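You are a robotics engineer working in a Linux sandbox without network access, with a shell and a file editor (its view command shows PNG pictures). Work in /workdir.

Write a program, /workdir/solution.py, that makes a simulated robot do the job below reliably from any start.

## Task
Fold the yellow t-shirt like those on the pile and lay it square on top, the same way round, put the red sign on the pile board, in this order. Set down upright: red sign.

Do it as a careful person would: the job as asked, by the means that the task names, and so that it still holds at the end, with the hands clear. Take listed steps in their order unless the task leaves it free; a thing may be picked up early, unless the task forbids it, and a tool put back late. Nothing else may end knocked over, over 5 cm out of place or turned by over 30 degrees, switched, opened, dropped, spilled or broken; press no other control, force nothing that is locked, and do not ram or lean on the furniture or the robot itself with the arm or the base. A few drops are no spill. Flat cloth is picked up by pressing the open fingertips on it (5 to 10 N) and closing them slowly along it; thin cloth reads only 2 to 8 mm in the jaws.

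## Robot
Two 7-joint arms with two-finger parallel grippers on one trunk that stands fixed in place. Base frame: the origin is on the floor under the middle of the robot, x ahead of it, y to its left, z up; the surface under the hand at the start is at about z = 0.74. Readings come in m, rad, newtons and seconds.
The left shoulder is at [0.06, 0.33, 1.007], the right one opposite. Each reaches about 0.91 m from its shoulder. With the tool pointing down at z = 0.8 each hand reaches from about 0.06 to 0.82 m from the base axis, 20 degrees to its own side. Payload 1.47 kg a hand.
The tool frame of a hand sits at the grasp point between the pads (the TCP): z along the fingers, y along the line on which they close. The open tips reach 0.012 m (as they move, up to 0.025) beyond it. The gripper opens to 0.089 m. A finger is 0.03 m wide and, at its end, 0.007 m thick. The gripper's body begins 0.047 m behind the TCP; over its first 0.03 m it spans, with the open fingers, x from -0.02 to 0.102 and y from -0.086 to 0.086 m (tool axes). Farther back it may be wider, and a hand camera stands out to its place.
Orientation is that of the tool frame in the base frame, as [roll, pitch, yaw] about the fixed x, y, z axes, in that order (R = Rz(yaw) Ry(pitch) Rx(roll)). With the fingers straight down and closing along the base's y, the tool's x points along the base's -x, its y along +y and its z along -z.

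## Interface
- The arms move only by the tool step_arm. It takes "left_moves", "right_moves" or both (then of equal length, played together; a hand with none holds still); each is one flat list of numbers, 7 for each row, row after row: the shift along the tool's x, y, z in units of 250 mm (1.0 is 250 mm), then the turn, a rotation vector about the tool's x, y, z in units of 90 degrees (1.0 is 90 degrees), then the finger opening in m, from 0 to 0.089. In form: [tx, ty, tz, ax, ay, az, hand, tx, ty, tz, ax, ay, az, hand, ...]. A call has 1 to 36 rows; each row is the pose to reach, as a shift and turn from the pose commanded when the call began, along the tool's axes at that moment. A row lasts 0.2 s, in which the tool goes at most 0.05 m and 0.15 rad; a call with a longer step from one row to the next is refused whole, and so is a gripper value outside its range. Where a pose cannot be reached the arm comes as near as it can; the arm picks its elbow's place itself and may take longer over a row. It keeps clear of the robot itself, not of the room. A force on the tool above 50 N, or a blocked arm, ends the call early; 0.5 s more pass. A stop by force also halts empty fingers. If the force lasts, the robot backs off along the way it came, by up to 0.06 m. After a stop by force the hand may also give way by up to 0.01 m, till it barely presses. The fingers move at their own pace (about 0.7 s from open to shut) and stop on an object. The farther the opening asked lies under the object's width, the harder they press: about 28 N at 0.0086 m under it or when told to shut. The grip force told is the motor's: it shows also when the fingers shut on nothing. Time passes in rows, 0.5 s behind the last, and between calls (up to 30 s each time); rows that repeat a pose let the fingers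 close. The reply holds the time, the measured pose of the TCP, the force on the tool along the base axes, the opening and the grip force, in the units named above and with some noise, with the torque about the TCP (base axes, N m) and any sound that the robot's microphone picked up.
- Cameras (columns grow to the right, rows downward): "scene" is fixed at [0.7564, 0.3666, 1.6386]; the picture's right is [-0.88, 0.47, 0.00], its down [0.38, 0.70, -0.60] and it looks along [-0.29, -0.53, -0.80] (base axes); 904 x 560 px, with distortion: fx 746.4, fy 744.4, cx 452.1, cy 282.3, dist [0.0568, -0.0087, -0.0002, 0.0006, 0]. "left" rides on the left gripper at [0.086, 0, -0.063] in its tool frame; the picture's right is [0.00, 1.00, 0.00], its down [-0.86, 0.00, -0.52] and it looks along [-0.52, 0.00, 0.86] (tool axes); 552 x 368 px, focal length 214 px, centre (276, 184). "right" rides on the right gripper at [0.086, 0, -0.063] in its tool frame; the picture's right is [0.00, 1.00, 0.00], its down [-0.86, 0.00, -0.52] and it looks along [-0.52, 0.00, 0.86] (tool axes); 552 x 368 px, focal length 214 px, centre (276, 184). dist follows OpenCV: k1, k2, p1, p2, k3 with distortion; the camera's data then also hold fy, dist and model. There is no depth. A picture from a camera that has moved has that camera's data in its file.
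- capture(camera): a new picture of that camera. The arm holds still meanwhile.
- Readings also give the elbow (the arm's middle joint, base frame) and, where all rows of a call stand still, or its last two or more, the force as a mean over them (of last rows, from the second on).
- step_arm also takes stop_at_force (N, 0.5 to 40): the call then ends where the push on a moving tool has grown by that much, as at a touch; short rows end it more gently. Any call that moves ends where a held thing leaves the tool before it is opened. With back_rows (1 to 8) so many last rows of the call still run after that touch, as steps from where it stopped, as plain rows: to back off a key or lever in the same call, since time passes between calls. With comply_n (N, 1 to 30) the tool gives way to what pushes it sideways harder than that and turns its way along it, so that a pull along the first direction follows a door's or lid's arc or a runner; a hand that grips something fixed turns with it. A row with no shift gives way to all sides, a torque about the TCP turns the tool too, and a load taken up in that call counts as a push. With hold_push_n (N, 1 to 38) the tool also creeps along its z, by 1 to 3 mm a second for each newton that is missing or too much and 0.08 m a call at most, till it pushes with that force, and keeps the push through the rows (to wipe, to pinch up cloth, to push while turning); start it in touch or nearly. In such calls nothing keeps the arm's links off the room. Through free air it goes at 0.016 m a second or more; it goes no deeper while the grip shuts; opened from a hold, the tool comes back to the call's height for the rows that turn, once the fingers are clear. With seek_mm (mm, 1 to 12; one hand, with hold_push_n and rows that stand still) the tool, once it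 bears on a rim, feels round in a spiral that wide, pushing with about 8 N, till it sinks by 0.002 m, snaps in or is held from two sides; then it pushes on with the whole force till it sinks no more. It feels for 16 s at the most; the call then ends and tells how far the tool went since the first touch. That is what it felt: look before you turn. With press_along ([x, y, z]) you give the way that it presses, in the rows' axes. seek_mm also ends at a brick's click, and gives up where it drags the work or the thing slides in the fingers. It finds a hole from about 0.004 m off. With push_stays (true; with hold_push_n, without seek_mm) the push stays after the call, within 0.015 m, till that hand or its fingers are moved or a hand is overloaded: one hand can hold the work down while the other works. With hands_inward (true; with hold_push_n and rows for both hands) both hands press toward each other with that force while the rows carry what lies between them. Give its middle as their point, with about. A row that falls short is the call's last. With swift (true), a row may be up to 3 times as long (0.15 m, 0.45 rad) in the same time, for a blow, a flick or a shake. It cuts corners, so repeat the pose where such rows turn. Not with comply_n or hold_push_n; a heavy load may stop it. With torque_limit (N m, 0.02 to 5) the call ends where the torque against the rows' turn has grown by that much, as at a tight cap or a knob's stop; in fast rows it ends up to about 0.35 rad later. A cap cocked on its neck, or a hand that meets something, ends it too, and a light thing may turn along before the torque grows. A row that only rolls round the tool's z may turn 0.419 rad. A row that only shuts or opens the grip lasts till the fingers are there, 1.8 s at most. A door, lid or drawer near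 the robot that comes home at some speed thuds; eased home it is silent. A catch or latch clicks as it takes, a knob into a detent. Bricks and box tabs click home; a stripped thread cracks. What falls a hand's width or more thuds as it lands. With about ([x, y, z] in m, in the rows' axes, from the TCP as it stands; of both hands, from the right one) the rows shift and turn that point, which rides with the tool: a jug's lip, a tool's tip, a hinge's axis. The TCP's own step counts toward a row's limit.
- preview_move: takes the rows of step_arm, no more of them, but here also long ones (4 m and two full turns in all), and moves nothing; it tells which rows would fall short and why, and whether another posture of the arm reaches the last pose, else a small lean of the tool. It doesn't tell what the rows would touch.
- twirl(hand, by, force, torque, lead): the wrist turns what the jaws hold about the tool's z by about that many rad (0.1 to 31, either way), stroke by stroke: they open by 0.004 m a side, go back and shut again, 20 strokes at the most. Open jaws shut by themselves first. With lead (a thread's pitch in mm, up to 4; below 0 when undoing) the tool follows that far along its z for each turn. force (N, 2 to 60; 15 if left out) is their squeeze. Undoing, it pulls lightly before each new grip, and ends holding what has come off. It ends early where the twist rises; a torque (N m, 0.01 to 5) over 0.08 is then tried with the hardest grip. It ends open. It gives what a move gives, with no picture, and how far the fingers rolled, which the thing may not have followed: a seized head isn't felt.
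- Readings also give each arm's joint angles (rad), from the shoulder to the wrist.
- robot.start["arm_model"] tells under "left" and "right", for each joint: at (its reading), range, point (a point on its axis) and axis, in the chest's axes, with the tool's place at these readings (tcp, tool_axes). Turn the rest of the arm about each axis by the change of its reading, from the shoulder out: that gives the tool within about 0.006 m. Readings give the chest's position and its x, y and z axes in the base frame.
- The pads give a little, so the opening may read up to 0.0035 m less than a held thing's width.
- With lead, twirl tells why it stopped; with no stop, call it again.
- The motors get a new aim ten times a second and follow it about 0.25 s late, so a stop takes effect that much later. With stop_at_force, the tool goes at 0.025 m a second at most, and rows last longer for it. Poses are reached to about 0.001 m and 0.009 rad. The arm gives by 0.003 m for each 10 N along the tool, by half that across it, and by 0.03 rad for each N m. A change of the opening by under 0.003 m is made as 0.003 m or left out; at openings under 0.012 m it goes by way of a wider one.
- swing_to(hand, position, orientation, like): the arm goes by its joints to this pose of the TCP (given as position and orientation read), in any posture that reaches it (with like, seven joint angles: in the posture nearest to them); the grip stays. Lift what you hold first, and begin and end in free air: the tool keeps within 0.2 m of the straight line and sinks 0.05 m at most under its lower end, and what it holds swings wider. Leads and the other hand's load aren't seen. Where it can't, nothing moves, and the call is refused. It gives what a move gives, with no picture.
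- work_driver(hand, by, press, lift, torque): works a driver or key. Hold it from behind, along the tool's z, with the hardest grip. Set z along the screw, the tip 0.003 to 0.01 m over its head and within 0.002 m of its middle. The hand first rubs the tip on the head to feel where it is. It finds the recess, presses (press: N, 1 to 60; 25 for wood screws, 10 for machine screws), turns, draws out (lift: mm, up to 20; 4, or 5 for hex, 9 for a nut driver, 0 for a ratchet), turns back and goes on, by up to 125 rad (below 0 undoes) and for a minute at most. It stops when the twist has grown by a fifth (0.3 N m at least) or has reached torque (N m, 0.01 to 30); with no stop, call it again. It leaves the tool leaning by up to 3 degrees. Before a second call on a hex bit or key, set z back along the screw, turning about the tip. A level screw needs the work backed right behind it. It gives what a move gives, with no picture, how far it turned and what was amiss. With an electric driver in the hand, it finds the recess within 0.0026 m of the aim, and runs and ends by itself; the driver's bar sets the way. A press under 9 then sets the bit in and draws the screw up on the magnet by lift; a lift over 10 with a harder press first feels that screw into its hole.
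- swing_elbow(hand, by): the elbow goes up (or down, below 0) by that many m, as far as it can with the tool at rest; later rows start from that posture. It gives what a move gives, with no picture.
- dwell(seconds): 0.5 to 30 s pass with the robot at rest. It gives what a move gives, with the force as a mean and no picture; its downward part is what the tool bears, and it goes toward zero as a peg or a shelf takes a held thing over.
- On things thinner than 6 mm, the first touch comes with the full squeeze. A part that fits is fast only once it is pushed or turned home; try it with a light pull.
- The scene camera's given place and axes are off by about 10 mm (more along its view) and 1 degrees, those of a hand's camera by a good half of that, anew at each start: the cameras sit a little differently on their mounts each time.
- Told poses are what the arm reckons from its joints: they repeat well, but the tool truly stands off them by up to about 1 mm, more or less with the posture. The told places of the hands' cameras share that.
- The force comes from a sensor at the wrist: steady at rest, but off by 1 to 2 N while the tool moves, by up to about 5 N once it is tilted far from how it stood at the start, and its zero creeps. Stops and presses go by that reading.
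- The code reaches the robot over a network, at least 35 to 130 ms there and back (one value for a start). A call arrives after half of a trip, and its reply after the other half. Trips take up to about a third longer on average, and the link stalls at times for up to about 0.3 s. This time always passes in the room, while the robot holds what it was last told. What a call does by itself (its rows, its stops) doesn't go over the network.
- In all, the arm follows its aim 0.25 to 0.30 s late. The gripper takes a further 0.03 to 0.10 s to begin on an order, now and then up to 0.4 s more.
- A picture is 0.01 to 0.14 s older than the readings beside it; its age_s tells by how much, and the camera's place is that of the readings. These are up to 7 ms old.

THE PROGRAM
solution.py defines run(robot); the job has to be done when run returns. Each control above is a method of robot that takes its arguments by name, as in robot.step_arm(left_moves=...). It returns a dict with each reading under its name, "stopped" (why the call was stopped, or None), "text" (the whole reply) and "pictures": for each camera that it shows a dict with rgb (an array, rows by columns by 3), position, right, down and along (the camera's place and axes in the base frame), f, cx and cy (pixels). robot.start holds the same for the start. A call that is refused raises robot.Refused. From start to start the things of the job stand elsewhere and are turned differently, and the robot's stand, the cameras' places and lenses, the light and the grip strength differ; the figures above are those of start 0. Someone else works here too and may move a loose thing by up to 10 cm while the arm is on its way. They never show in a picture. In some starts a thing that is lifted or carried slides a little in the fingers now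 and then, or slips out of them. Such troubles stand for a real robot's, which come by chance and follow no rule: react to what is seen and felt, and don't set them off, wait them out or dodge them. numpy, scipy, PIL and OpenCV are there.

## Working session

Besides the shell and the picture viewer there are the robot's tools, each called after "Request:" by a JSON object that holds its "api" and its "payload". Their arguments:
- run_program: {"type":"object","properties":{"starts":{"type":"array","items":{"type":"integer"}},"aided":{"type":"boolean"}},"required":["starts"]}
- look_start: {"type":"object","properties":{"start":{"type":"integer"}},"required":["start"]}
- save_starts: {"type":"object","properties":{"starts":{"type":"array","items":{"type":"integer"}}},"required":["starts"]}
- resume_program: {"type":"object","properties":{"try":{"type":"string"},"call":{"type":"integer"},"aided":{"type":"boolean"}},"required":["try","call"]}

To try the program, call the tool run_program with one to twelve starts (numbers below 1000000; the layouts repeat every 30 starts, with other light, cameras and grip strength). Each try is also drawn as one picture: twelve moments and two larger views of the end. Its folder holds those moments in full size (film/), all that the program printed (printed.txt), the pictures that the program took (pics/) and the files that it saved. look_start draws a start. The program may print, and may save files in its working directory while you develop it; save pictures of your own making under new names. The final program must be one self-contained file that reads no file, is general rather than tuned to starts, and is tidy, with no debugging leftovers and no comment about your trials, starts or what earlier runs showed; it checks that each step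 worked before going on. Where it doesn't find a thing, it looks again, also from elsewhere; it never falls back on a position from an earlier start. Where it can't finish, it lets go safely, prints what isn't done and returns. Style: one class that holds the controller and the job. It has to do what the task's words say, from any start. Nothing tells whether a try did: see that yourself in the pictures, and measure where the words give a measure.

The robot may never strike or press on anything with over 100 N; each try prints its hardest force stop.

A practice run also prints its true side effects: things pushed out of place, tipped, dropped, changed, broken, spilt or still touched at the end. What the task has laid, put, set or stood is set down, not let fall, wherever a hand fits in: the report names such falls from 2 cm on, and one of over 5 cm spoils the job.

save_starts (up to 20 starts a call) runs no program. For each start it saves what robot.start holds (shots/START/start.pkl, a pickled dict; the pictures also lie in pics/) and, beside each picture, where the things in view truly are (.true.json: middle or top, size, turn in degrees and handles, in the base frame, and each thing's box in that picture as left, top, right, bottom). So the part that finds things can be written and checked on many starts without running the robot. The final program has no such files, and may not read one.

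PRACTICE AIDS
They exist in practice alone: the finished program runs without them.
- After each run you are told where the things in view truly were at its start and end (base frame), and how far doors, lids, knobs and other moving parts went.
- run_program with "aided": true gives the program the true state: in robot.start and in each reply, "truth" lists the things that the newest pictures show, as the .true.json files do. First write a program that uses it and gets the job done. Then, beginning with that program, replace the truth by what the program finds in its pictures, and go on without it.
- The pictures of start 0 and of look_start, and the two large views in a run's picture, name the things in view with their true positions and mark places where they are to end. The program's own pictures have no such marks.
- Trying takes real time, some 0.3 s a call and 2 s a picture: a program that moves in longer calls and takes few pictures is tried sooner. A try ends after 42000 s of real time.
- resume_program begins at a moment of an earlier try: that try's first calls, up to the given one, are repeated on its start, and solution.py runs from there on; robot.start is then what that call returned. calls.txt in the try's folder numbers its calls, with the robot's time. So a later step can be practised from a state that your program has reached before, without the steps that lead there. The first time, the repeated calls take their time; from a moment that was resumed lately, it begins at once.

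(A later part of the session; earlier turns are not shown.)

View /workdir/v/a.png

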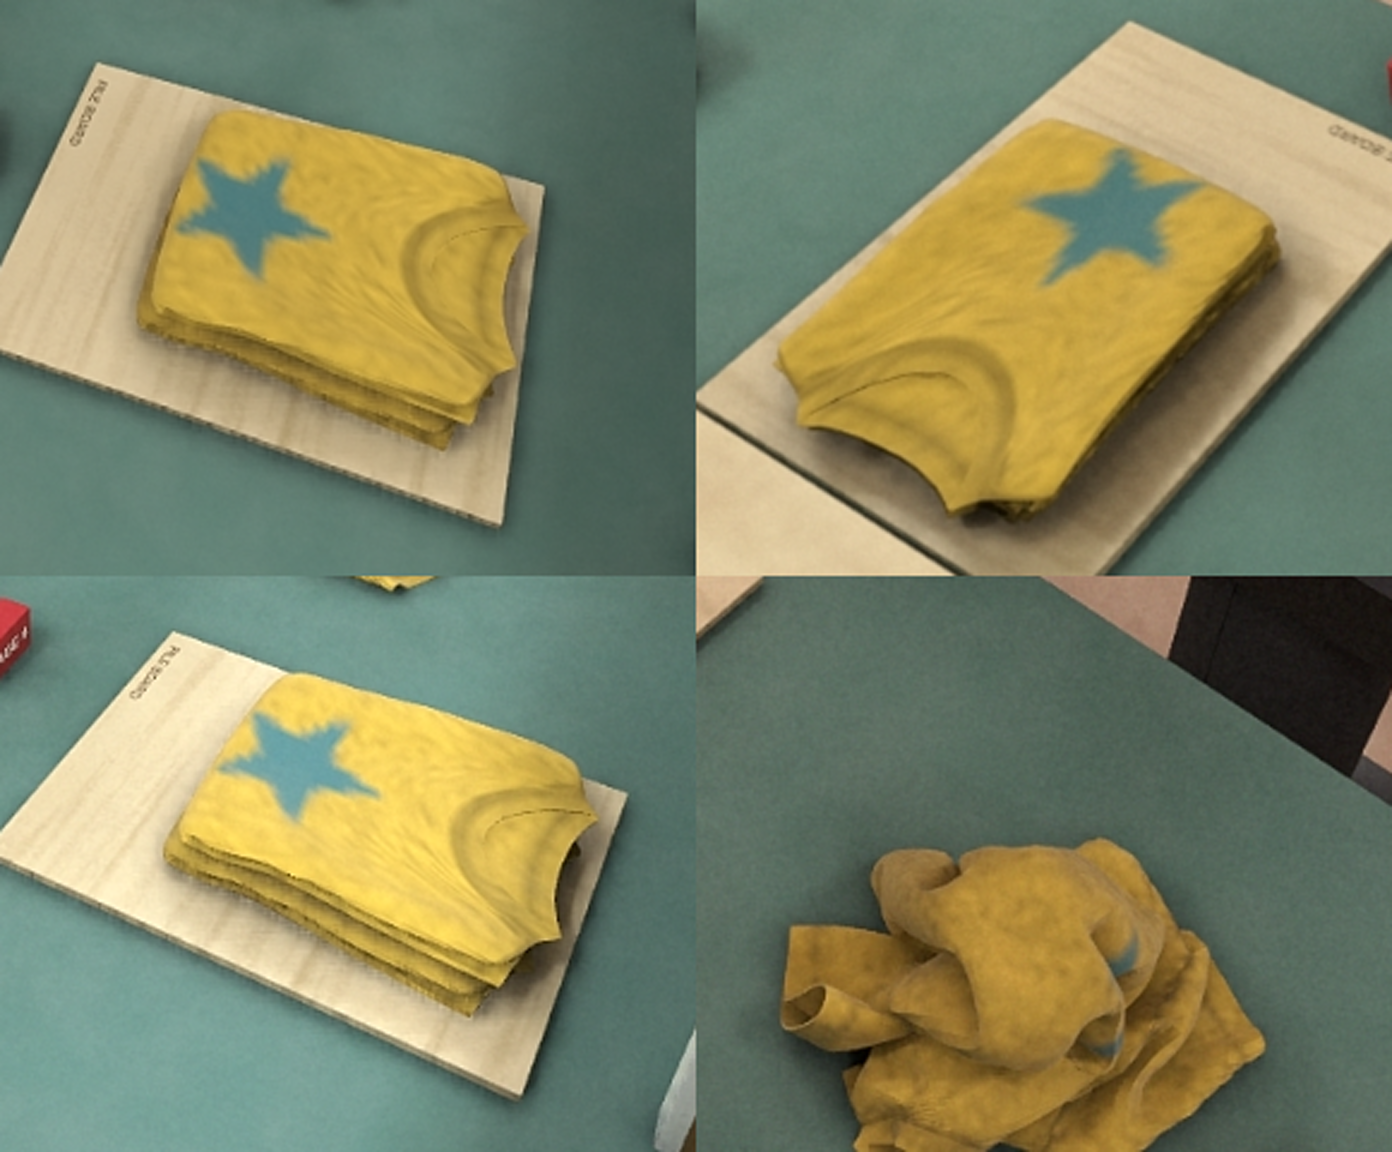

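```bash
cd /workdir; cat > tools.py <<'E'
import pickle,json,numpy as np,cv2,os,glob
def loadpic(path):
    p=json.load(open(path.replace('.png','.json')))
    p={k:(np.array(v) if isinstance(v,list) else v) for k,v in p.items()}
    p['rgb']=cv2.imread(path)[:,:,::-1].copy()
    return p
def project(p,P):
    d=np.asarray(P,float)-p['position']
    z=d@p['along']; x=d@p['right']/z; y=d@p['down']/z
    if 'dist' in p and p['dist'] is not None:
        k1,k2,p1,p2,k3=p['dist']; r=x*x+y*y; s=1+k1*r+k2*r*r+k3*r**3
        x,y=x*s+2*p1*x*y+p2*(r+2*x*x),y*s+p1*(r+2*y*y)+2*p2*x*y
    u=p['cx']+p['f']*x; v=p['cy']+p.get('fy',p['f'])*y
    u=np.where(z>0.01,u,-1e4)
    return np.stack([u,v],-1)
def ortho(p,z=0.74,xr=(0.1,1.0),yr=(-1.0,0.8),res=0.002,grid=True):
    xs=np.arange(xr[1],xr[0],-res); ys=np.arange(yr[1],yr[0],-res)
    X,Y=np.meshgrid(xs,ys,indexing='ij')
    uv=project(p,np.stack([X,Y,np.full_like(X,z)],-1)).astype(np.float32)
    im=cv2.remap(p['rgb'],uv[...,0]-.5,uv[...,1]-.5,cv2.INTER_CUBIC)[:,:,::-1].copy()
    if grid:
        for x in np.arange(np.ceil(xr[0]*10)/10,xr[1],0.1):
            for y in np.arange(np.ceil(yr[0]*10)/10,yr[1],0.1):
                cv2.circle(im,(int((yr[1]-y)/res),int((xr[1]-x)/res)),1,(255,0,255),-1)
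            cv2.putText(im,f'{x:.1f}',(0,int((xr[1]-x)/res)+4),0,0.4,(255,0,255))
        for y in np.arange(np.ceil(yr[0]*10)/10,yr[1],0.1):
            cv2.putText(im,f'{y:.1f}',(int((yr[1]-y)/res)-12,12),0,0.4,(255,0,255))
    return im
def tile(ims,n):
    h=max(i.shape[0] for i in ims); w=max(i.shape[1] for i in ims)
    ims=[cv2.copyMakeBorder(i,0,h-i.shape[0],0,w-i.shape[1],cv2.BORDER_CONSTANT) for i in ims]
    while len(ims)%n: ims.append(np.zeros_like(ims[0]))
    return np.vstack([np.hstack(ims[i:i+n]) for i in range(0,len(ims),n)])
E
python3 -c "
from tools import *
ims=[]
for i in (3,9,8,6,18,24,22,14):
    ims.append(ortho(loadpic(f'shots/{i}/pics/000_scene.png'),res=0.0025))
cv2.imwrite('v/a.png',tile(ims,2))
for i in range(30):
    T={}
    for c in ('scene','left','right'):
        for t in json.load(open(f'shots/{i}/pics/000_{c}.true.json'))['things']: T[t['name']]=t
    t=T['yellow t-shirt']; c=np.array(t['centre']); c[2]=0
    print(i,t['top_z'],t['lies_open'],(np.array(t['neck'])-c).round(3)[:2],(np.array(t['own_corners'])-c).round(2)[:,:2].tolist(),[k for k in T if k not in ('yellow t-shirt','red sign','pile board','folded yellow t-shirt')])
"
```

```text
0 0.861 0.2 [-0.093  0.007] [[0.06, 0.01], [0.02, 0.0], [-0.04, 0.1], [0.05, -0.08]] ['shirt basket']
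1 0.861 0.21 [ 0.093 -0.007] [[-0.06, -0.01], [-0.02, -0.0], [0.04, -0.1], [-0.05, 0.08]] []
2 0.861 0.21 [ 0.093 -0.007] [[-0.06, -0.01], [-0.02, -0.0], [0.04, -0.1], [-0.05, 0.08]] []
3 0.861 0.2 [-0.093  0.007] [[0.06, 0.01], [0.02, 0.0], [-0.04, 0.1], [0.05, -0.08]] []
4 0.861 0.2 [-0.093  0.007] [[0.06, 0.01], [0.02, 0.0], [-0.04, 0.1], [0.05, -0.08]] ['label printer plug']
5 0.861 0.2 [-0.093  0.007] [[0.06, 0.01], [0.02, 0.0], [-0.04, 0.1], [0.05, -0.08]] []
6 0.861 0.2 [-0.093  0.007] [[0.06, 0.01], [0.02, 0.0], [-0.04, 0.1], [0.05, -0.08]] ['shirt basket']
7 0.861 0.21 [ 0.093 -0.007] [[-0.06, -0.01], [-0.02, -0.0], [0.04, -0.1], [-0.05, 0.08]] []
8 0.861 0.2 [-0.093  0.007] [[0.06, 0.01], [0.02, 0.0], [-0.04, 0.1], [0.05, -0.08]] ['shirt basket']
9 0.861 0.21 [ 0.093 -0.007] [[-0.06, -0.01], [-0.02, -0.0], [0.04, -0.1], [-0.05, 0.08]] ['shirt basket']
10 0.861 0.2 [-0.093  0.007] [[0.06, 0.01], [0.02, 0.0], [-0.04, 0.1], [0.05, -0.08]] []
11 0.861 0.21 [ 0.093 -0.007] [[-0.06, -0.01], [-0.02, -0.0], [0.04, -0.1], [-0.05, 0.08]] ['shirt basket']
12 0.861 0.2 [-0.093  0.007] [[0.06, 0.01], [0.02, 0.0], [-0.04, 0.1], [0.05, -0.08]] []
13 0.861 0.21 [ 0.093 -0.007] [[-0.06, -0.01], [-0.02, -0.0], [0.04, -0.1], [-0.05, 0.08]] []
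14 0.861 0.21 [ 0.093 -0.007] [[-0.06, -0.01], [-0.02, -0.0], [0.04, -0.1], [-0.05, 0.08]] []
15 0.861 0.21 [ 0.093 -0.007] [[-0.06, -0.01], [-0.02, -0.0], [0.04, -0.1], [-0.05, 0.08]] []
16 0.861 0.2 [-0.093  0.007] [[0.06, 0.01], [0.02, 0.0], [-0.04, 0.1], [0.05, -0.08]] []
17 0.861 0.2 [-0.093  0.007] [[0.06, 0.01], [0.02, 0.0], [-0.04, 0.1], [0.05, -0.08]] []
18 0.861 0.2 [-0.093  0.007] [[0.06, 0.01], [0.02, 0.0], [-0.04, 0.1], [0.05, -0.08]] ['shirt basket']
19 0.861 0.2 [-0.093  0.007] [[0.06, 0.01], [0.02, 0.0], [-0.04, 0.1], [0.05, -0.08]] ['shirt basket']
20 0.861 0.21 [ 0.093 -0.007] [[-0.06, -0.01], [-0.02, -0.0], [0.04, -0.1], [-0.05, 0.08]] []
21 0.861 0.21 [ 0.093 -0.007] [[-0.06, -0.01], [-0.02, -0.0], [0.04, -0.1], [-0.05, 0.08]] []
22 0.861 0.21 [ 0.093 -0.007] [[-0.06, -0.01], [-0.02, -0.0], [0.04, -0.1], [-0.05, 0.08]] []
23 0.861 0.2 [-0.093  0.007] [[0.06, 0.01], [0.02, 0.0], [-0.04, 0.1], [0.05, -0.08]] []
24 0.861 0.2 [-0.093  0.007] [[0.06, 0.01], [0.02, 0.0], [-0.04, 0.1], [0.05, -0.08]] []
25 0.861 0.2 [-0.093  0.007] [[0.06, 0.01], [0.02, 0.0], [-0.04, 0.1], [0.05, -0.08]] []
26 0.861 0.2 [-0.093  0.007] [[0.06, 0.01], [0.02, 0.0], [-0.04, 0.1], [0.05, -0.08]] []
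27 0.861 0.21 [ 0.093 -0.007] [[-0.06, -0.01], [-0.02, -0.0], [0.04, -0.1], [-0.05, 0.08]] []
28 0.861 0.2 [-0.093  0.007] [[0.06, 0.01], [0.02, 0.0], [-0.04, 0.1], [0.05, -0.08]] []
29 0.861 0.21 [ 0.093 -0.007] [[-0.06, -0.01], [-0.02, -0.0], [0.04, -0.1], [-0.05, 0.08]] []
```

View /workdir/v/a.png

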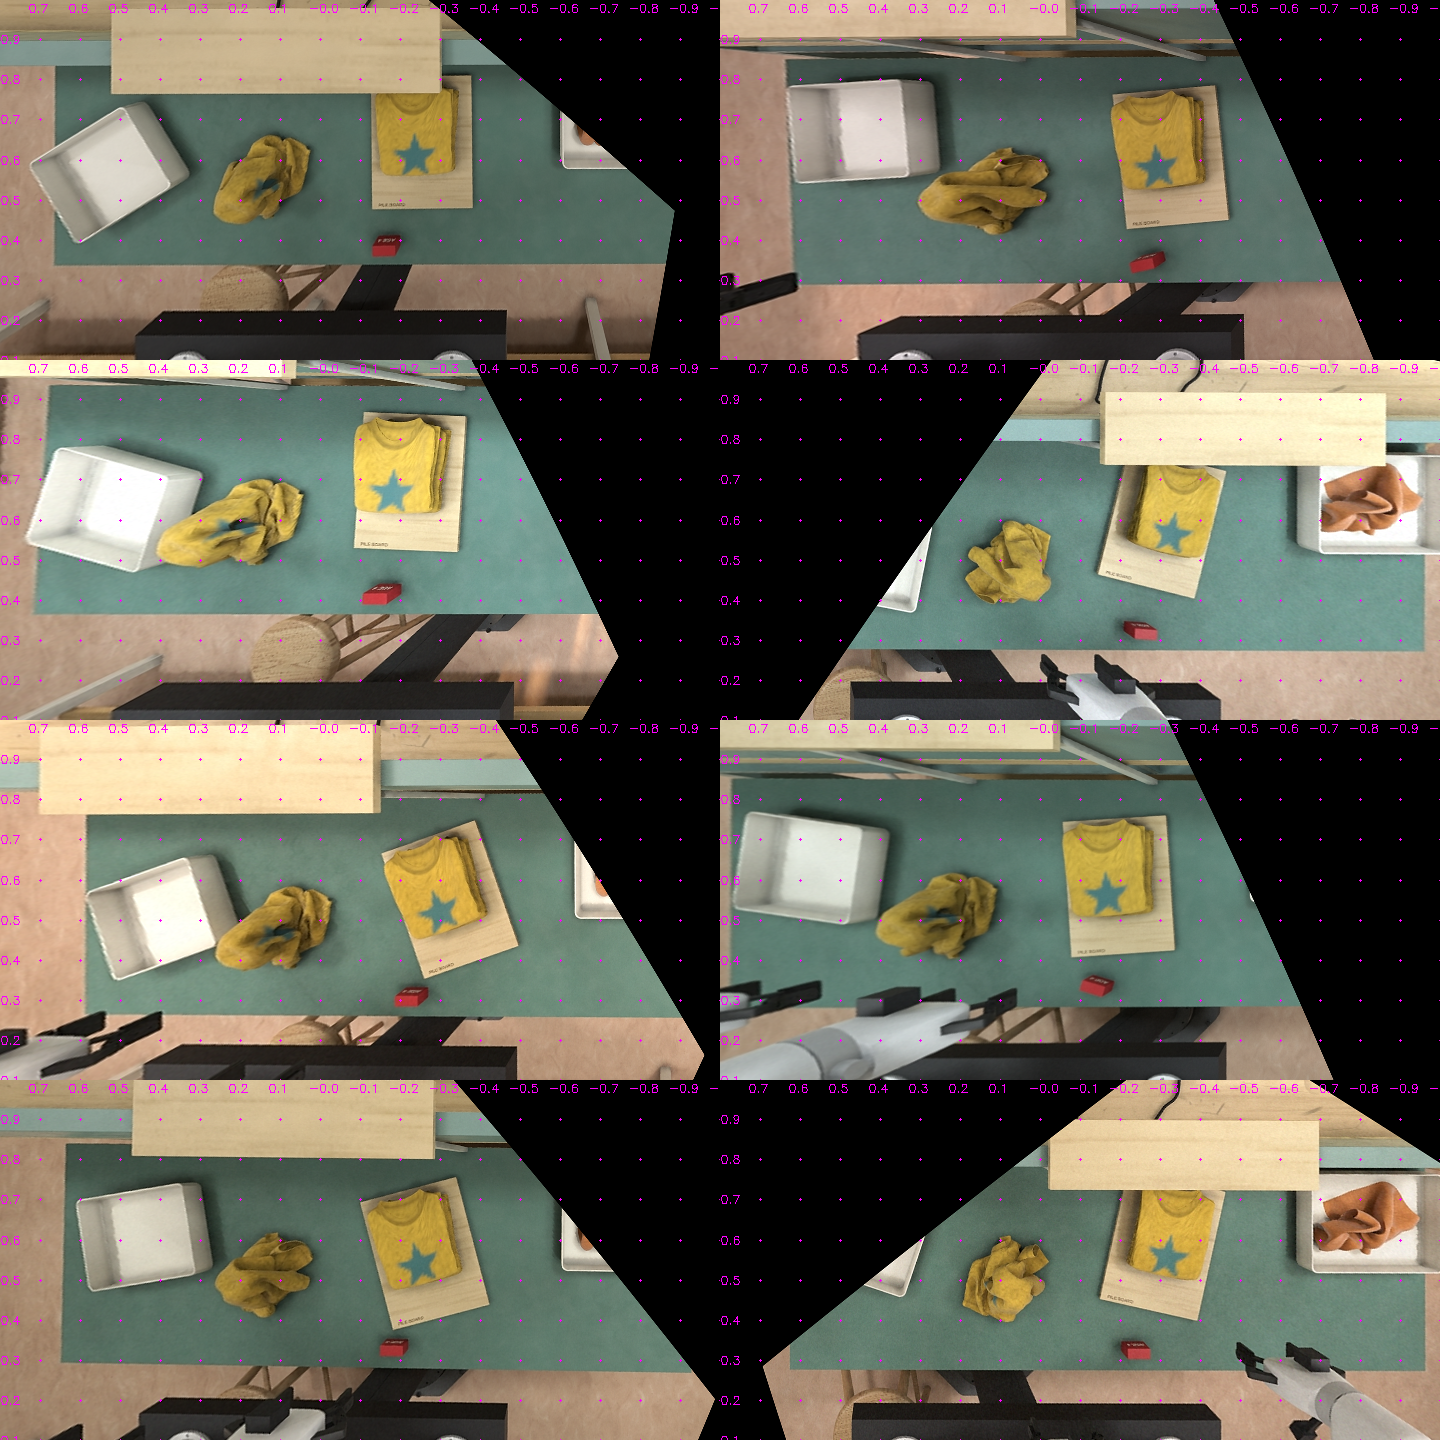

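```bash
cd /workdir; cat > base.py <<'E'
import time
import numpy as np
import cv2
from scipy.spatial.transform import Rotation as Rot

HANDS = ("left", "right")
OPEN = 0.089
def down(yaw=0.0, pitch=0.0, roll=0.0):
    """degrees; pitch>0 tips the fingers toward the hand's own forward."""
    return Rot.from_euler("ZYX", [yaw, -pitch, roll], degrees=True).as_matrix() @ np.diag([-1.0, 1.0, -1.0])

def frame(z, x):
    z = np.array(z, float); z /= np.linalg.norm(z)
    x = np.array(x, float); x -= z * (x @ z); x /= np.linalg.norm(x)
    return np.column_stack([x, np.cross(z, x), z])

class Base:
    def __init__(self, robot):
        self.robot = robot
        self.pos, self.rot, self.grip = {}, {}, {}
        self.t0 = time.time()
        self.note(robot.start, True)
        for h in HANDS:
            w = robot.start[h + "_width"]
            self.grip[h] = w if robot.start[h + "_grip_force"] < 5 else 0.0

    def note(self, reply, reset=False):
        self.last = reply
        for h in HANDS:
            p = np.array(reply[h + "_position"], float)
            r = Rot.from_euler("xyz", reply[h + "_orientation"]).as_matrix()
            if reset or np.linalg.norm(p - self.pos[h]) > 0.006 or Rot.from_matrix(r.T @ self.rot[h]).magnitude() > 0.04:
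                if not reset:
                    print("   off", h, (p - self.pos[h]).round(4), round(Rot.from_matrix(r.T @ self.rot[h]).magnitude(), 3))
                self.pos[h], self.rot[h] = p, r
        return reply

    def rows(self, paths, **kw):
        n = len(next(iter(paths.values())))
        for a in range(0, n, 36):
            args = {}
            for h, path in paths.items():
                flat = []
                for p, r, g in path[a:a + 36]:
                    flat += list(self.rot[h].T @ (p - self.pos[h]) / 0.25)
                    flat += list(Rot.from_matrix(self.rot[h].T @ r).as_rotvec() / (np.pi / 2))
                    flat.append(g)
                args[h + "_moves"] = [float(v) for v in flat]
            t = time.time()
            reply = self.robot.step_arm(**args, **kw)
            for h, path in paths.items():
                self.pos[h], self.rot[h], self.grip[h] = path[a:a + 36][-1]
            self.note(reply, reset=bool(reply["stopped"]) or "hold_push_n" in kw)
            print(f"t={reply['time_s']:.1f} real={time.time()-t:.1f} rows={min(36,n-a)}", reply["stopped"], *[f"| {h[0]} {reply[h+'_position']} w={reply[h+'_width']} g={reply[h+'_grip_force']} f={reply[h+'_ft_force']}" for h in paths])
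            if reply["stopped"]:
                break
        return reply

    def move(self, *ways, step=0.045, turn=0.14, **kw):
        """ways: dicts hand -> (pos, rot, grip), None keeps."""
        hands = [h for h in HANDS if any(h in w for w in ways)]
        cur = {h: (self.pos[h], self.rot[h], self.grip[h]) for h in hands}
        paths = {h: [] for h in hands}
        for w in ways:
            goal = {}
            for h in hands:
                g = tuple(w.get(h, ())) + (None,) * 3
                goal[h] = tuple(cur[h][i] if g[i] is None else (np.array(g[i], float) if i < 2 else g[i]) for i in range(3))
            rv = {h: Rot.from_matrix(cur[h][1].T @ goal[h][1]).as_rotvec() for h in hands}
            n = max(max(np.linalg.norm(goal[h][0] - cur[h][0]) / w.get("step", step), np.linalg.norm(rv[h]) / turn) for h in hands)
            n = max(w.get("n", 1), int(np.ceil(n)))
            for k in range(1, n + 1):
                for h in hands:
                    s = k / n
                    g = cur[h][2] + s * (goal[h][2] - cur[h][2]) if w.get("slow") else goal[h][2]
                    paths[h].append((cur[h][0] + s * (goal[h][0] - cur[h][0]), cur[h][1] @ Rot.from_rotvec(s * rv[h]).as_matrix(), g))
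            cur = goal
        return self.rows(paths, **kw)

    def snap(self, cam):
        t = time.time()
        r = self.robot.capture(camera=cam)
        print("snap", cam, f"real={time.time()-t:.1f}")
        if "truth" in r:
            for t in r["truth"] if isinstance(r["truth"], list) else r["truth"]["things"]:
                if t["name"] == "yellow t-shirt":
                    print("   ", {k: v for k, v in t.items() if k not in ("name", "box")})
        return r["pictures"][cam]
E
cat > e.py <<'E'
def run(robot):
    b = Base(robot)
    print(robot.start.keys())
    print([m for m in dir(robot) if not m.startswith('_')])
    r = b.move({"left": ([0.55, 0.08, 0.92], down(0), 0.06), "right": ([0.45, -0.35, 1.1], down(0))})
    print(r["text"]); print(r.keys(), r["pictures"].keys())
    b.snap("left")
    b.move({"left": ([0.55, 0.08, 0.81],)}, step=0.03)
    b.snap("scene")
    r = b.move({"left": (None, None, 0.0)})
    print(r["text"])
    b.move({"left": ([0.5, 0.08, 1.3],)})
    b.snap("scene")
    b.move({"right": ([0.5, -0.25, 1.0], frame([0, 1, -0.0], [0, 0, 1]))})
    b.snap("right")
    b.snap("left")
    b.snap("scene")
E
cat base.py e.py > solution.py
```

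```text
(no output)
```

Request:
{"api": "run_program", "payload": {"starts": [0], "aided": true}}

```text
start 0: the program ran to its end; ended at 11 s after 11 calls; force stops 0; side effects: yellow tee is still touched; picture: runs/003_start0/film.png
truly, at the start (base frame, m): yellow t-shirt middle [0.561, 0.078, 0.774], its own corners (two of the hem, then the upper outer ends) [[0.62, 0.084, 0.742], [0.579, 0.079, 0.741], [0.524, 0.176, 0.741], [0.607, 0.002, 0.741]], the middle of its top edge [0.468, 0.085, 0.741], 20% lying open; red sign middle [0.397, -0.24, 0.758], turned -90.0 degrees; pile board top [0.637, -0.315, 0.749], turned -98.0 degrees; shirt basket middle [0.585, 0.359, 0.765], turned -71.0 degrees; pile board middle [0.637, -0.315, 0.744], turned -98.0 degrees; folded yellow t-shirt middle [0.684, -0.316, 0.78], turned -97.0 degrees; folded yellow t-shirt middle [0.677, -0.322, 0.759], turned -99.0 degrees
truly, at the end (base frame, m): yellow t-shirt middle [0.515, 0.072, 1.12], its own corners (two of the hem, then the upper outer ends) [[0.551, 0.089, 1.059], [0.537, 0.078, 1.121], [0.434, 0.114, 1.019], [0.58, 0.038, 0.982]], the middle of its top edge [0.511, 0.089, 1.005], 13% lying open; red sign middle [0.397, -0.24, 0.758], turned -90.0 degrees; pile board top [0.637, -0.315, 0.749], turned -98.0 degrees; folded yellow t-shirt middle [0.684, -0.316, 0.78], turned -97.0 degrees; pile board middle [0.637, -0.315, 0.744], turned -98.0 degrees; folded yellow t-shirt middle [0.677, -0.322, 0.759], turned -99.0 degrees
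.7 real=50.6 rows=1 None | l [0.5502, 0.0804, 0.8101] w=0.008 g=26.3 f=[0.3, 0.3, 0.4]
time_s: 4.7
left_position: [0.5502, 0.0804, 0.8101]
left_orientation: [3.14, 0.0, -3.142]
left_ft_force: [0.3, 0.3, 0.4]
left_mean force: [0.09, 0.19, 0.54]
left_wrist_torque: [-0.02, 0.04, 0.01]
left_width: 0.008
left_grip_force: 26.3
left_joint angles: [0.426, 0.464, 0.049, 1.897, -0.033, 0.782, -2.648]
left_elbow: [0.2211, 0.2539, 1.246]
right_position: [0.4499, -0.3502, 1.0998]
right_orientation: [3.142, 0.002, 3.142]
right_ft_force: [0.1, -0.2, -0.1]
right_mean force: [0.04, -0.21, -0.06]
right_wrist_torque: [0.02, 0.02, 0.0]
right_width: 0.0889
right_grip_force: 0.1
right_joint angles: [1.325, -0.682, -0.946, 1.925, -0.539, 1.648, -2.684]
right_elbow: [0.0621, -0.4968, 1.2541]
left joints allow a turn about the tool's z of: [1.047, -6.283]
chest position: [-0.0, 0.0, 1.0071]
chest axes: [[1.0, 0.0, 0.0], [0.0, 1.0, 0.0], [0.0, 0.0, 1.0]]
   off left [ 0.0038  0.     -0.0568] 0.002
t=7.6 real=70.9 rows=11 None | l [0.5038, 0.08, 1.2432] w=0.0076 g=26.2 f=[0.1, -0.1, -0.6]
snap scene real=2.3
    {'centre': [0.515, 0.073, 1.12], 'corners': [[0.602, 0.047, 0.99], [0.613, 0.106, 1.128], [0.4, 0.089, 1.024], [0.467, 0.026, 1.009]], 'top_z': 1.25, 'own_corners': [[0.551, 0.092, 1.059], [0.536, 0.08, 1.121], [0.433, 0.107, 1.018], [0.582, 0.044, 0.982]], 'lies_open': 0.13, 'neck': [0.507, 0.091, 1.006]}
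t=11.2 real=78.9 rows=15 None | r [0.4993, -0.2501, 0.9996] w=0.0889 g=0.1 f=[-1.1, -1.0, 2.6]
snap right real=2.1
    {'centre': [0.515, 0.072, 1.12], 'corners': [[0.601, 0.042, 0.99], [0.612, 0.104, 1.127], [0.403, 0.097, 1.024], [0.405, 0.085, 1.023]], 'top_z': 1.25, 'own_corners': [[0.552, 0.09, 1.059], [0.537, 0.078, 1.121], [0.436, 0.114, 1.019], [0.58, 0.039, 0.983]], 'lies_open': 0.13, 'neck': [0.512, 0.088, 1.005]}
snap left real=1.7
    {'centre': [0.515, 0.072, 1.12], 'corners': [[0.612, 0.104, 1.127], [0.402, 0.097, 1.024], [0.405, 0.085, 1.023], [0.6, 0.042, 0.99]], 'top_z': 1.25, 'own_corners': [[0.551, 0.089, 1.059], [0.537, 0.078, 1.12], [0.435, 0.114, 1.019], [0.58, 0.038, 0.983]], 'lies_open': 0.13, 'neck': [0.511, 0.088, 1.005]}
snap scene real=2.4
    {'centre': [0.515, 0.072, 1.12], 'corners': [[0.612, 0.104, 1.127], [0.402, 0.097, 1.024], [0.405, 0.085, 1.023], [0.6, 0.042, 0.99]], 'top_z': 1.25, 'own_corners': [[0.551, 0.089, 1.059], [0.537, 0.078, 1.12], [0.435, 0.114, 1.019], [0.58, 0.038, 0.982]], 'lies_open': 0.13, 'neck': [0.511, 0.088, 1.005]}
```

```bash
cd /workdir; cd runs/003_start0; ls . pics film; cat calls.txt | cut -c1-200; head -c 3500 printed.txt
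```

```text
.:
calls.txt
film
film.png
pics
printed.txt
solution.py

film:
00_0s.png
01_0s.png
02_3s.png
03_3s.png
04_3s.png
05_8s.png
06_8s.png
07_11s.png
08_11s.png
09_11s.png
10_11s.png
11_11s.png

pics:
000_left.json
000_left.png
000_right.json
000_right.png
000_scene.json
000_scene.png
002_left.json
002_left.png
004_scene.json
004_scene.png
007_scene.json
007_scene.png
009_right.json
009_right.png
010_left.json
010_left.png
011_scene.json
011_scene.png
1 1.2 s step_arm
2 1.3 s capture
3 2.7 s step_arm
4 2.7 s capture
5 4.7 s step_arm
6 7.6 s step_arm
7 7.6 s capture
8 11.2 s step_arm
9 11.3 s capture
10 11.4 s capture
11 11.4 s capture
dict_keys(['stopped', 'text', 'time_s', 'left_position', 'left_orientation', 'left_ft_force', 'left_wrist_torque', 'left_width', 'left_grip_force', 'left_joint angles', 'left_elbow', 'right_position', 'right_orientation', 'right_ft_force', 'right_wrist_torque', 'right_width', 'right_grip_force', 'right_joint angles', 'right_elbow', 'chest position', 'chest axes', 'truth', 'pictures', 'arm_model'])
['Refused', 'start']
t=1.2 real=1.3 rows=3 None | l [0.5509, 0.0802, 0.9202] w=0.06 g=0.0 f=[0.3, 0.1, 0.4] | r [0.4499, -0.3503, 1.1002] w=0.0889 g=0.0 f=[-0.1, 0.3, -0.1]
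time_s: 1.2
left_position: [0.5509, 0.0802, 0.9202]
left_orientation: [3.14, -0.002, -3.142]
left_ft_force: [0.3, 0.1, 0.4]
left_wrist_torque: [-0.03, 0.04, 0.0]
left_width: 0.06
left_grip_force: 0.0
left_joint angles: [0.44, 0.311, 0.035, 1.78, -0.012, 1.052, -2.662]
left_elbow: [0.1851, 0.2692, 1.2699]
right_position: [0.4499, -0.3503, 1.1002]
right_orientation: [3.14, 0.0, 3.142]
right_ft_force: [-0.1, 0.3, -0.1]
right_wrist_torque: [-0.05, -0.01, 0.0]
right_width: 0.0889
right_grip_force: 0.0
right_joint angles: [1.326, -0.682, -0.946, 1.922, -0.538, 1.649, -2.686]
right_elbow: [0.0621, -0.4968, 1.2541]
left joints allow a turn about the tool's z of: [0.349, -6.283]
right joints allow a turn about the tool's z of: [6.283, -1.047]
chest position: [-0.0, 0.0, 1.0071]
chest axes: [[1.0, 0.0, 0.0], [0.0, 1.0, 0.0], [0.0, 0.0, 1.0]]
dict_keys(['stopped', 'text', 'time_s', 'left_position', 'left_orientation', 'left_ft_force', 'left_wrist_torque', 'left_width', 'left_grip_force', 'left_joint angles', 'left_elbow', 'right_position', 'right_orientation', 'right_ft_force', 'right_wrist_torque', 'right_width', 'right_grip_force', 'right_joint angles', 'right_elbow', "left joints allow a turn about the tool's z of", "right joints allow a turn about the tool's z of", 'chest position', 'chest axes', 'truth', 'pictures']) dict_keys([])
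snap left real=0.5
    {'centre': [0.561, 0.078, 0.774], 'corners': [[0.662, 0.084, 0.751], [0.518, 0.187, 0.749], [0.459, 0.067, 0.749], [0.626, -0.027, 0.745]], 'top_z': 0.861, 'own_corners': [[0.62, 0.084, 0.742], [0.579, 0.079, 0.741], [0.524, 0.176, 0.741], [0.607, 0.002, 0.741]], 'lies_open': 0.2, 'neck': [0.468, 0.085, 0.741]}
t=2.7 real=15.8 rows=4 None | l [0.5503, 0.0797, 0.8104] w=0.06 g=0.1 f=[0.0, 0.1, 0.9]
snap scene real=2.1
    {'centre': [0.562, 0.077, 0.765], 'corners': [[0.664, 0.083, 0.751], [0.518, 0.189, 0.749], [0.455, 0.068, 0.75], [0.626, -0.027, 0.744]], 'top_z': 0.818, 'own_corners': [[0.62, 0.084, 0.741], [0.579, 0.079, 0.741], [0.523, 0.178, 0.741], [0.607, 0.002, 0.741]], 'lies_open': 0.21, 'neck': [0.465, 0.087, 0.742]}
t=4.7 real=50.6 rows=1 None | l [0.5502, 0.0804, 0.8101] w=0.008 g=26.3 f=[0.3, 0.3, 0.4]
time_s: 4.7
left_position: [0.5502, 0.0804, 0.8101]
left_orientation: [3.14, 0.0, -3.142]
left_ft_force: [0.3, 0.3, 0.4]
left_mean force: [0.09, 0.19, 0.54]
left_wrist_torque: [-0.02, 0.04, 0.01]
left_width: 0.008
left_grip_force: 26.3
left_joint angles: [0.426, 0.464, 0.049, 1.897, -0.033, 0.782, -2.648]
left_elbow: [0.2211, 0.2539, 1.246]
right_position: [0.4499, -0.3502, 1.0998]
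right_orientation: [3.142, 0.002, 3.142]
right_ft_force: [0.1, -0.2, -0.1]
right_mean force: [0.04, -0.21, -0.06]
right_wrist_torque: [0.02, 0.02, 0.0]
right_width: 0.0889
right_grip_force: 0.1
right_joint angles: [1.325, -0.682, -0.946, 1.925, -0.539, 1.648, -2.684]
right_elbow: [0.0621, -0.4968, 1.2541]
left joints allow a turn about the t
```

View /workdir/runs/003_start0/film.png

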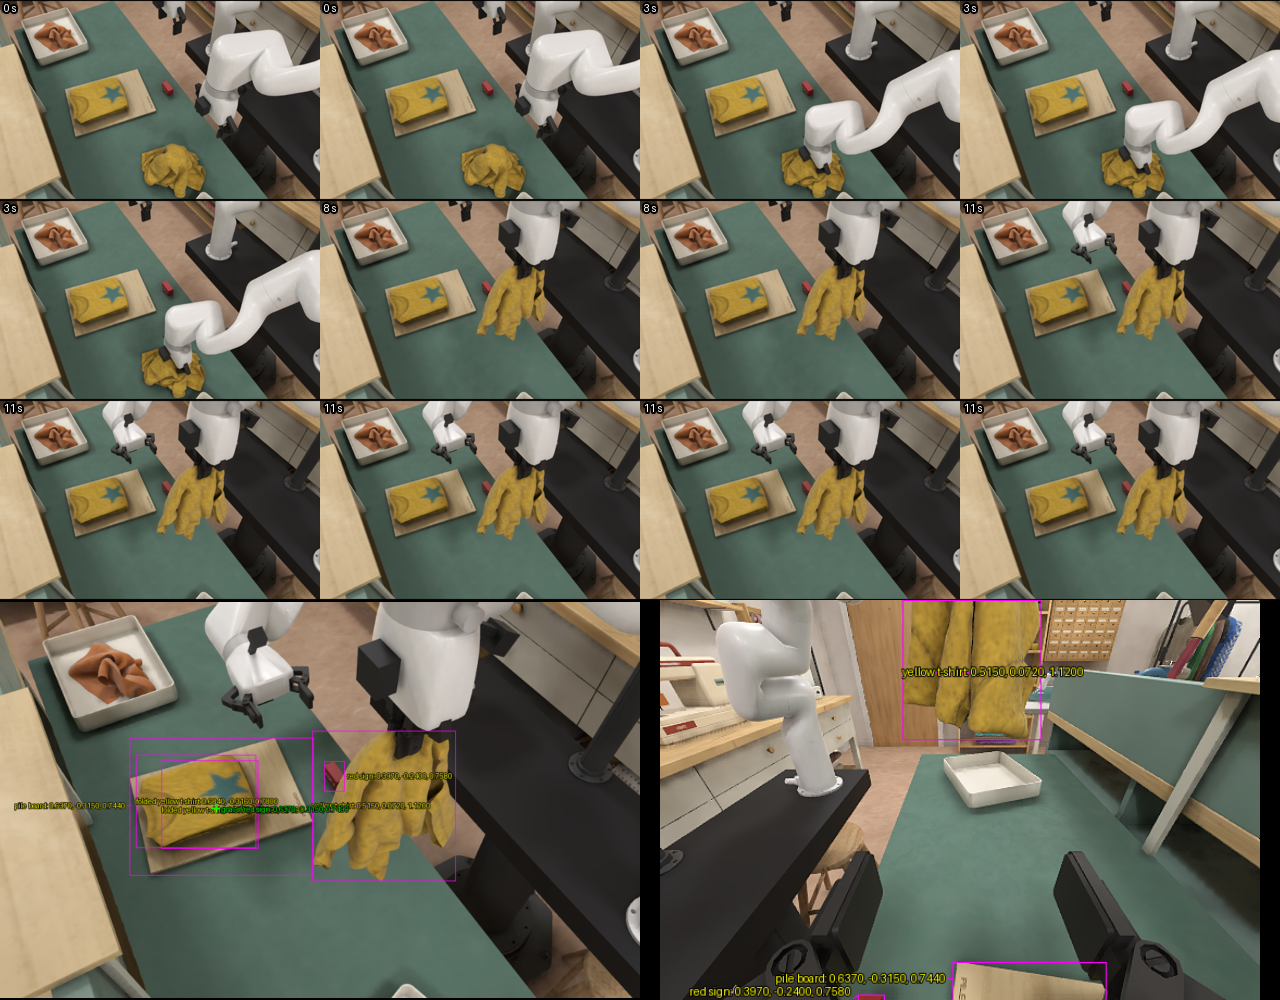

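```bash
cd /workdir; cat > kin.py <<'E'
import pickle,numpy as np
from scipy.spatial.transform import Rotation as Rot
from base import down,frame
S=pickle.load(open('/workdir/shots/0/start.pkl','rb'))
M=S['arm_model']; CH=np.array([0,0,1.007])
def rod(a,t):
    K=np.array([[0,-a[2],a[1]],[a[2],0,-a[0]],[-a[1],a[0],0]]); return np.eye(3)+np.sin(t)*K+(1-np.cos(t))*K@K
def fk(h,q):
    m=M[h]; R=np.eye(3); t=np.zeros(3); P=[];A=[]
    for i in range(7):
        a=np.array(m['axis'][i]); a/=np.linalg.norm(a); p=np.array(m['point'][i])
        P.append(R@p+t+CH); A.append(R@a)
        r=rod(a,q[i]-m['at'][i]); t=R@(p-r@p)+t; R=R@r
    return R@np.array(m['tcp'])+t+CH, R@np.array(m['tool_axes']).T, np.array(P),np.array(A)
def ik(h,p,R,q=None,it=100):
    m=M[h]; q=np.array(M['left']['at'] if q is None and h=='left' else (m['at'] if q is None else q)); rg=np.array(m['range'])
    for _ in range(it):
        x,r,P,A=fk(h,q); e=np.r_[np.array(p)-x,0.3*Rot.from_matrix(R@r.T).as_rotvec()]
        if np.linalg.norm(e)<3e-4: break
        J=np.vstack([np.cross(A,x-P).T,0.3*A.T])
        d=J.T@np.linalg.solve(J@J.T+4e-4*np.eye(6),e); d*=min(1,0.2/np.abs(d).max())
        q=np.clip(q+d,rg[:,0]+.03,rg[:,1]-.03)
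    return q,np.linalg.norm(e)
if __name__=='__main__':
    for pitch in (0,30,45,60,90):
        for yaw in (0,-45,-90):
            out=[]
            for xy in ((0.4,0.08),(0.5,0.08),(0.5,0.3),(0.6,0.2),(0.7,0.2),(0.78,0.2),(0.7,-0.2)):
                zs=[z for z in np.arange(0.75,1.8,0.05) if ik('left',[*xy,z],down(yaw,pitch),it=60)[1]<1e-3]
                out.append(f'{xy}:{min(zs):.2f}-{max(zs):.2f}' if zs else f'{xy}:none')
            print(pitch,yaw,*out)
E
python3 kin.py; python3 -c "
from tools import *
a=[cv2.resize(cv2.imread(f'runs/003_start0/pics/{n}.png'),None,fx=1.3,fy=1.3,interpolation=cv2.INTER_CUBIC) for n in ('002_left','009_right','010_left')]
a.append(cv2.resize(cv2.imread('runs/003_start0/pics/011_scene.png')[130:420,380:760],None,fx=1.65,fy=1.65,interpolation=cv2.INTER_CUBIC))
cv2.imwrite('v/a.png',tile(a,2))"
```

```text
0 0 (0.4, 0.08):0.75-1.30 (0.5, 0.08):0.75-1.20 (0.5, 0.3):0.75-0.75 (0.6, 0.2):0.75-1.15 (0.7, 0.2):0.75-1.05 (0.78, 0.2):none (0.7, -0.2):none
0 -45 (0.4, 0.08):0.75-0.75 (0.5, 0.08):0.75-0.80 (0.5, 0.3):none (0.6, 0.2):none (0.7, 0.2):none (0.78, 0.2):none (0.7, -0.2):none
0 -90 (0.4, 0.08):none (0.5, 0.08):none (0.5, 0.3):none (0.6, 0.2):none (0.7, 0.2):none (0.78, 0.2):none (0.7, -0.2):none
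30 0 (0.4, 0.08):0.75-1.40 (0.5, 0.08):0.75-1.35 (0.5, 0.3):0.75-1.35 (0.6, 0.2):0.75-1.35 (0.7, 0.2):0.75-1.25 (0.78, 0.2):0.75-1.15 (0.7, -0.2):none
30 -45 (0.4, 0.08):0.75-1.30 (0.5, 0.08):0.75-1.15 (0.5, 0.3):none (0.6, 0.2):0.75-0.80 (0.7, 0.2):none (0.78, 0.2):none (0.7, -0.2):none
30 -90 (0.4, 0.08):none (0.5, 0.08):none (0.5, 0.3):none (0.6, 0.2):none (0.7, 0.2):none (0.78, 0.2):none (0.7, -0.2):none
45 0 (0.4, 0.08):0.75-1.45 (0.5, 0.08):0.75-1.45 (0.5, 0.3):0.75-1.45 (0.6, 0.2):0.75-1.40 (0.7, 0.2):0.75-1.35 (0.78, 0.2):0.75-1.25 (0.7, -0.2):0.75-0.95
45 -45 (0.4, 0.08):0.75-1.40 (0.5, 0.08):0.75-1.30 (0.5, 0.3):none (0.6, 0.2):0.75-0.75 (0.7, 0.2):none (0.78, 0.2):none (0.7, -0.2):0.75-1.05
45 -90 (0.4, 0.08):none (0.5, 0.08):none (0.5, 0.3):none (0.6, 0.2):none (0.7, 0.2):none (0.78, 0.2):none (0.7, -0.2):none
60 0 (0.4, 0.08):0.75-1.50 (0.5, 0.08):0.75-1.50 (0.5, 0.3):0.75-1.55 (0.6, 0.2):0.75-1.50 (0.7, 0.2):0.75-1.45 (0.78, 0.2):0.75-1.35 (0.7, -0.2):0.75-1.10
60 -45 (0.4, 0.08):0.75-1.45 (0.5, 0.08):0.75-1.40 (0.5, 0.3):0.85-0.85 (0.6, 0.2):0.75-1.05 (0.7, 0.2):0.75-0.80 (0.78, 0.2):none (0.7, -0.2):0.75-1.15
60 -90 (0.4, 0.08):0.75-0.75 (0.5, 0.08):0.75-0.75 (0.5, 0.3):0.75-0.75 (0.6, 0.2):none (0.7, 0.2):none (0.78, 0.2):none (0.7, -0.2):none
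90 0 (0.4, 0.08):0.75-1.65 (0.5, 0.08):0.75-1.65 (0.5, 0.3):0.75-1.65 (0.6, 0.2):0.75-1.60 (0.7, 0.2):0.75-1.55 (0.78, 0.2):0.75-1.50 (0.7, -0.2):0.75-1.25
90 -45 (0.4, 0.08):1.15-1.65 (0.5, 0.08):1.00-1.60 (0.5, 0.3):0.95-1.00 (0.6, 0.2):1.05-1.40 (0.7, 0.2):0.75-1.10 (0.78, 0.2):0.80-0.90 (0.7, -0.2):0.85-1.35
90 -90 (0.4, 0.08):0.75-0.85 (0.5, 0.08):0.75-0.80 (0.5, 0.3):none (0.6, 0.2):0.75-0.75 (0.7, 0.2):none (0.78, 0.2):none (0.7, -0.2):none
```

View /workdir/v/a.png

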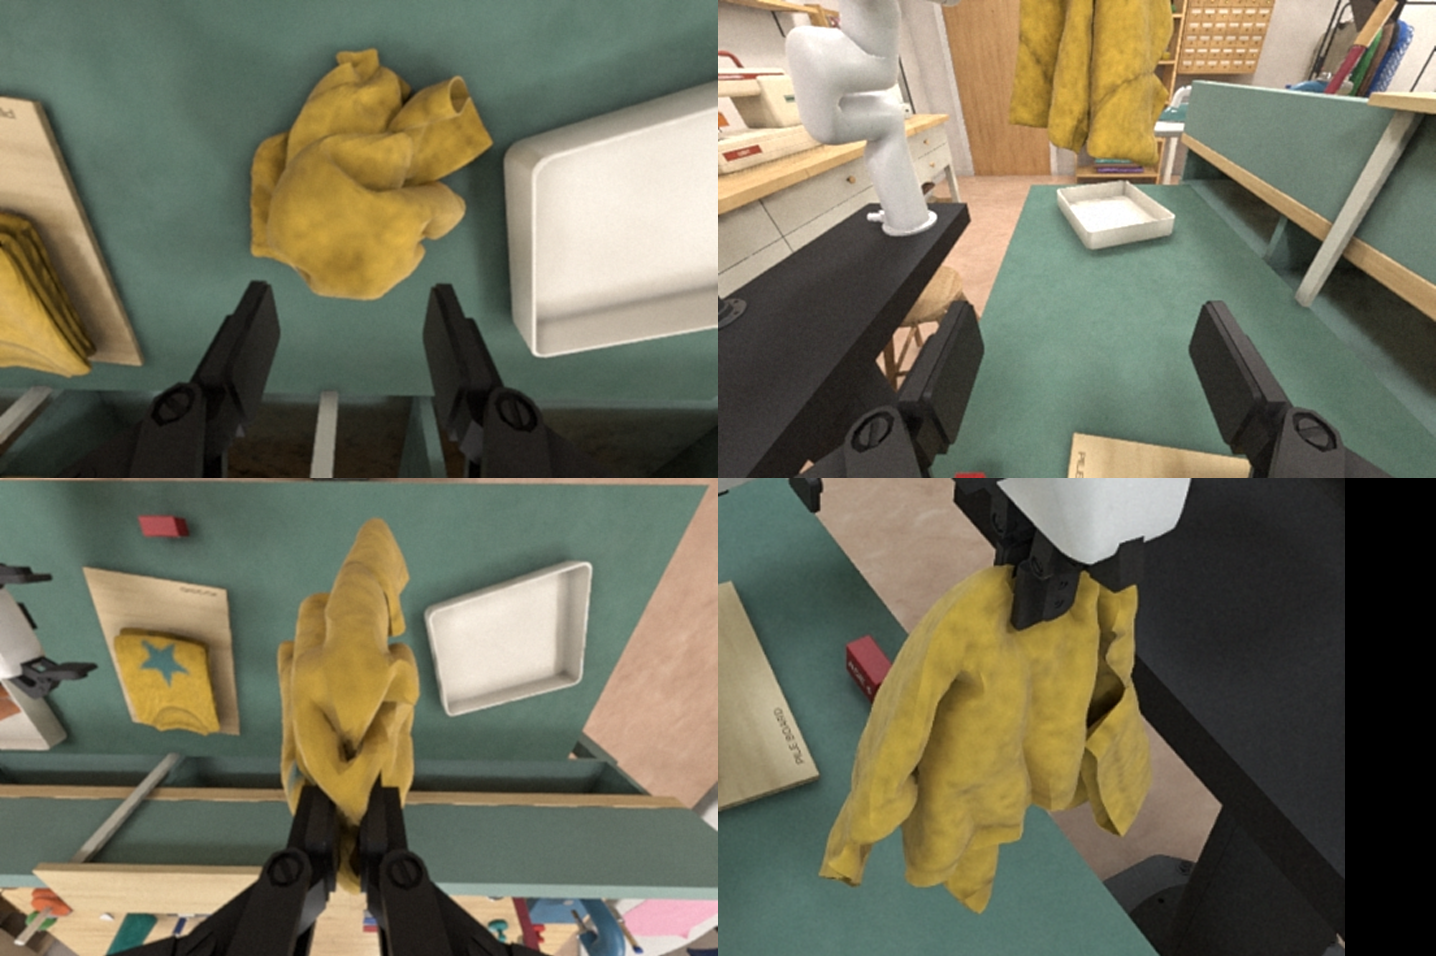

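```bash
cd /workdir; cat > e.py <<'E'
SIDE = {"left": 1, "right": -1}
def inward(h, tilt):
    a = np.radians(tilt); s = SIDE[h]
    return frame([0, -s * np.sin(a), -np.cos(a)], [0, -s * np.cos(a), np.sin(a)])
def shirt(b, cam):
    r = b.robot.capture(camera=cam)
    for t in r["truth"]:
        if t["name"] == "yellow t-shirt":
            print("snap", cam, {k: v for k, v in t.items() if k not in ("name", "box", "corners")})
            return t
def A(b):
    t = [t for t in b.robot.start["truth"] if t["name"] == "yellow t-shirt"][0]
    c = np.array(t["centre"]); X = c[0] - 0.05
    b.move({"left": ([c[0], c[1], 0.92], inward("left", 0), 0.05), "right": ([X, -0.3, 1.05], inward("right", 90))})
    b.move({"left": ([c[0], c[1], 0.81],)}, {"left": (None, None, 0.0)}, {"left": ([X, 0.08, 1.28], inward("left", 30))})
    t = shirt(b, "right")
    h, o = "right", "left"
    for k in range(2):
        s = SIDE[h]
        P = np.array(t["own_corners"]); P = P[np.argmin(P[:, 2])]
        b.move({h: (P + [0, s * 0.10, 0.02], None, 0.089)})
        t = shirt(b, h)
        P = np.array(t["own_corners"]); P = P[np.argmin(P[:, 2])]
        b.move({h: (P + [0, -s * 0.01, 0.02],)}, {h: (None, None, 0.0)})
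        shirt(b, h)
        if k == 1:
            b.move({h: ([X, 0.08 + s * 0.24, 1.2], inward(h, 45)), o: ([X, 0.08 - s * 0.24, 1.2], inward(o, 45))})
            shirt(b, "scene"); shirt(b, h); shirt(b, o)
            b.move({h: ([X, 0.08 + s * 0.36, 1.2],), o: ([X, 0.08 - s * 0.36, 1.2],)}, step=0.01, stop_at_force=3)
            shirt(b, "scene"); shirt(b, h); shirt(b, o)
            return
        b.move({h: ([X, 0.08 + s * 0.10, 1.25], inward(h, 45)), o: ([X, 0.08 - s * 0.12, 1.15], inward(o, 30))},
               {o: (None, None, 0.06)},
               {h: ([X, 0.08, 1.48], inward(h, 60)), o: ([X, 0.08 - s * 0.38, 1.25], inward(o, 90), 0.089)})
        shirt(b, o); shirt(b, "scene")
        b.move({o: ([X, 0.08 - s * 0.33, 0.98],)})
        t = shirt(b, o)
        h, o = o, h
def B(b):
    t = [t for t in b.robot.start["truth"] if t["name"] == "yellow t-shirt"][0]
    c = np.array(t["centre"]); X = c[0] - 0.05
    P = np.array(t["own_corners"])[2:]
    P = P[np.argsort(-P[:, 1])]
    d = c - P; d[:, 2] = 0; d /= np.linalg.norm(d, axis=1)[:, None]
    P = P + 0.01 * d
    for h, p in zip(HANDS, P):
        b.move({h: ([p[0], p[1] + SIDE[h] * 0.01, 0.84], inward(h, 15), 0.05)})
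        shirt(b, h)
        b.move({h: ([p[0], p[1], 0.765],)})
        b.move({h: ([p[0], p[1], 0.735],)}, step=0.005, stop_at_force=5)
        shirt(b, h)
        b.move({h: (None, None, 0.0), "n": 6, "slow": True}, hold_push_n=6)
        b.move({h: ([p[0], p[1] + SIDE[h] * 0.04, 0.80],)})
        shirt(b, h)
    b.move({h: ([X, 0.08 + SIDE[h] * 0.22, 1.25], inward(h, 20)) for h in HANDS})
    shirt(b, "scene"); shirt(b, "left")
    b.move({h: ([X, 0.08 + SIDE[h] * 0.34, 1.25],) for h in HANDS}, step=0.01, stop_at_force=3)
    shirt(b, "scene"); shirt(b, "left"); shirt(b, "right")
def run(robot):
    b = Base(robot)
    x = robot.start["left_position"][0]
    print("wall", time.time())
    (A if abs(x - 0.4527) < 0.001 or abs(x - 0.4447) < 0.001 else B)(b)
    print("wall", time.time())
E
cat base.py e.py > solution.py
```

```text
(no output)
```

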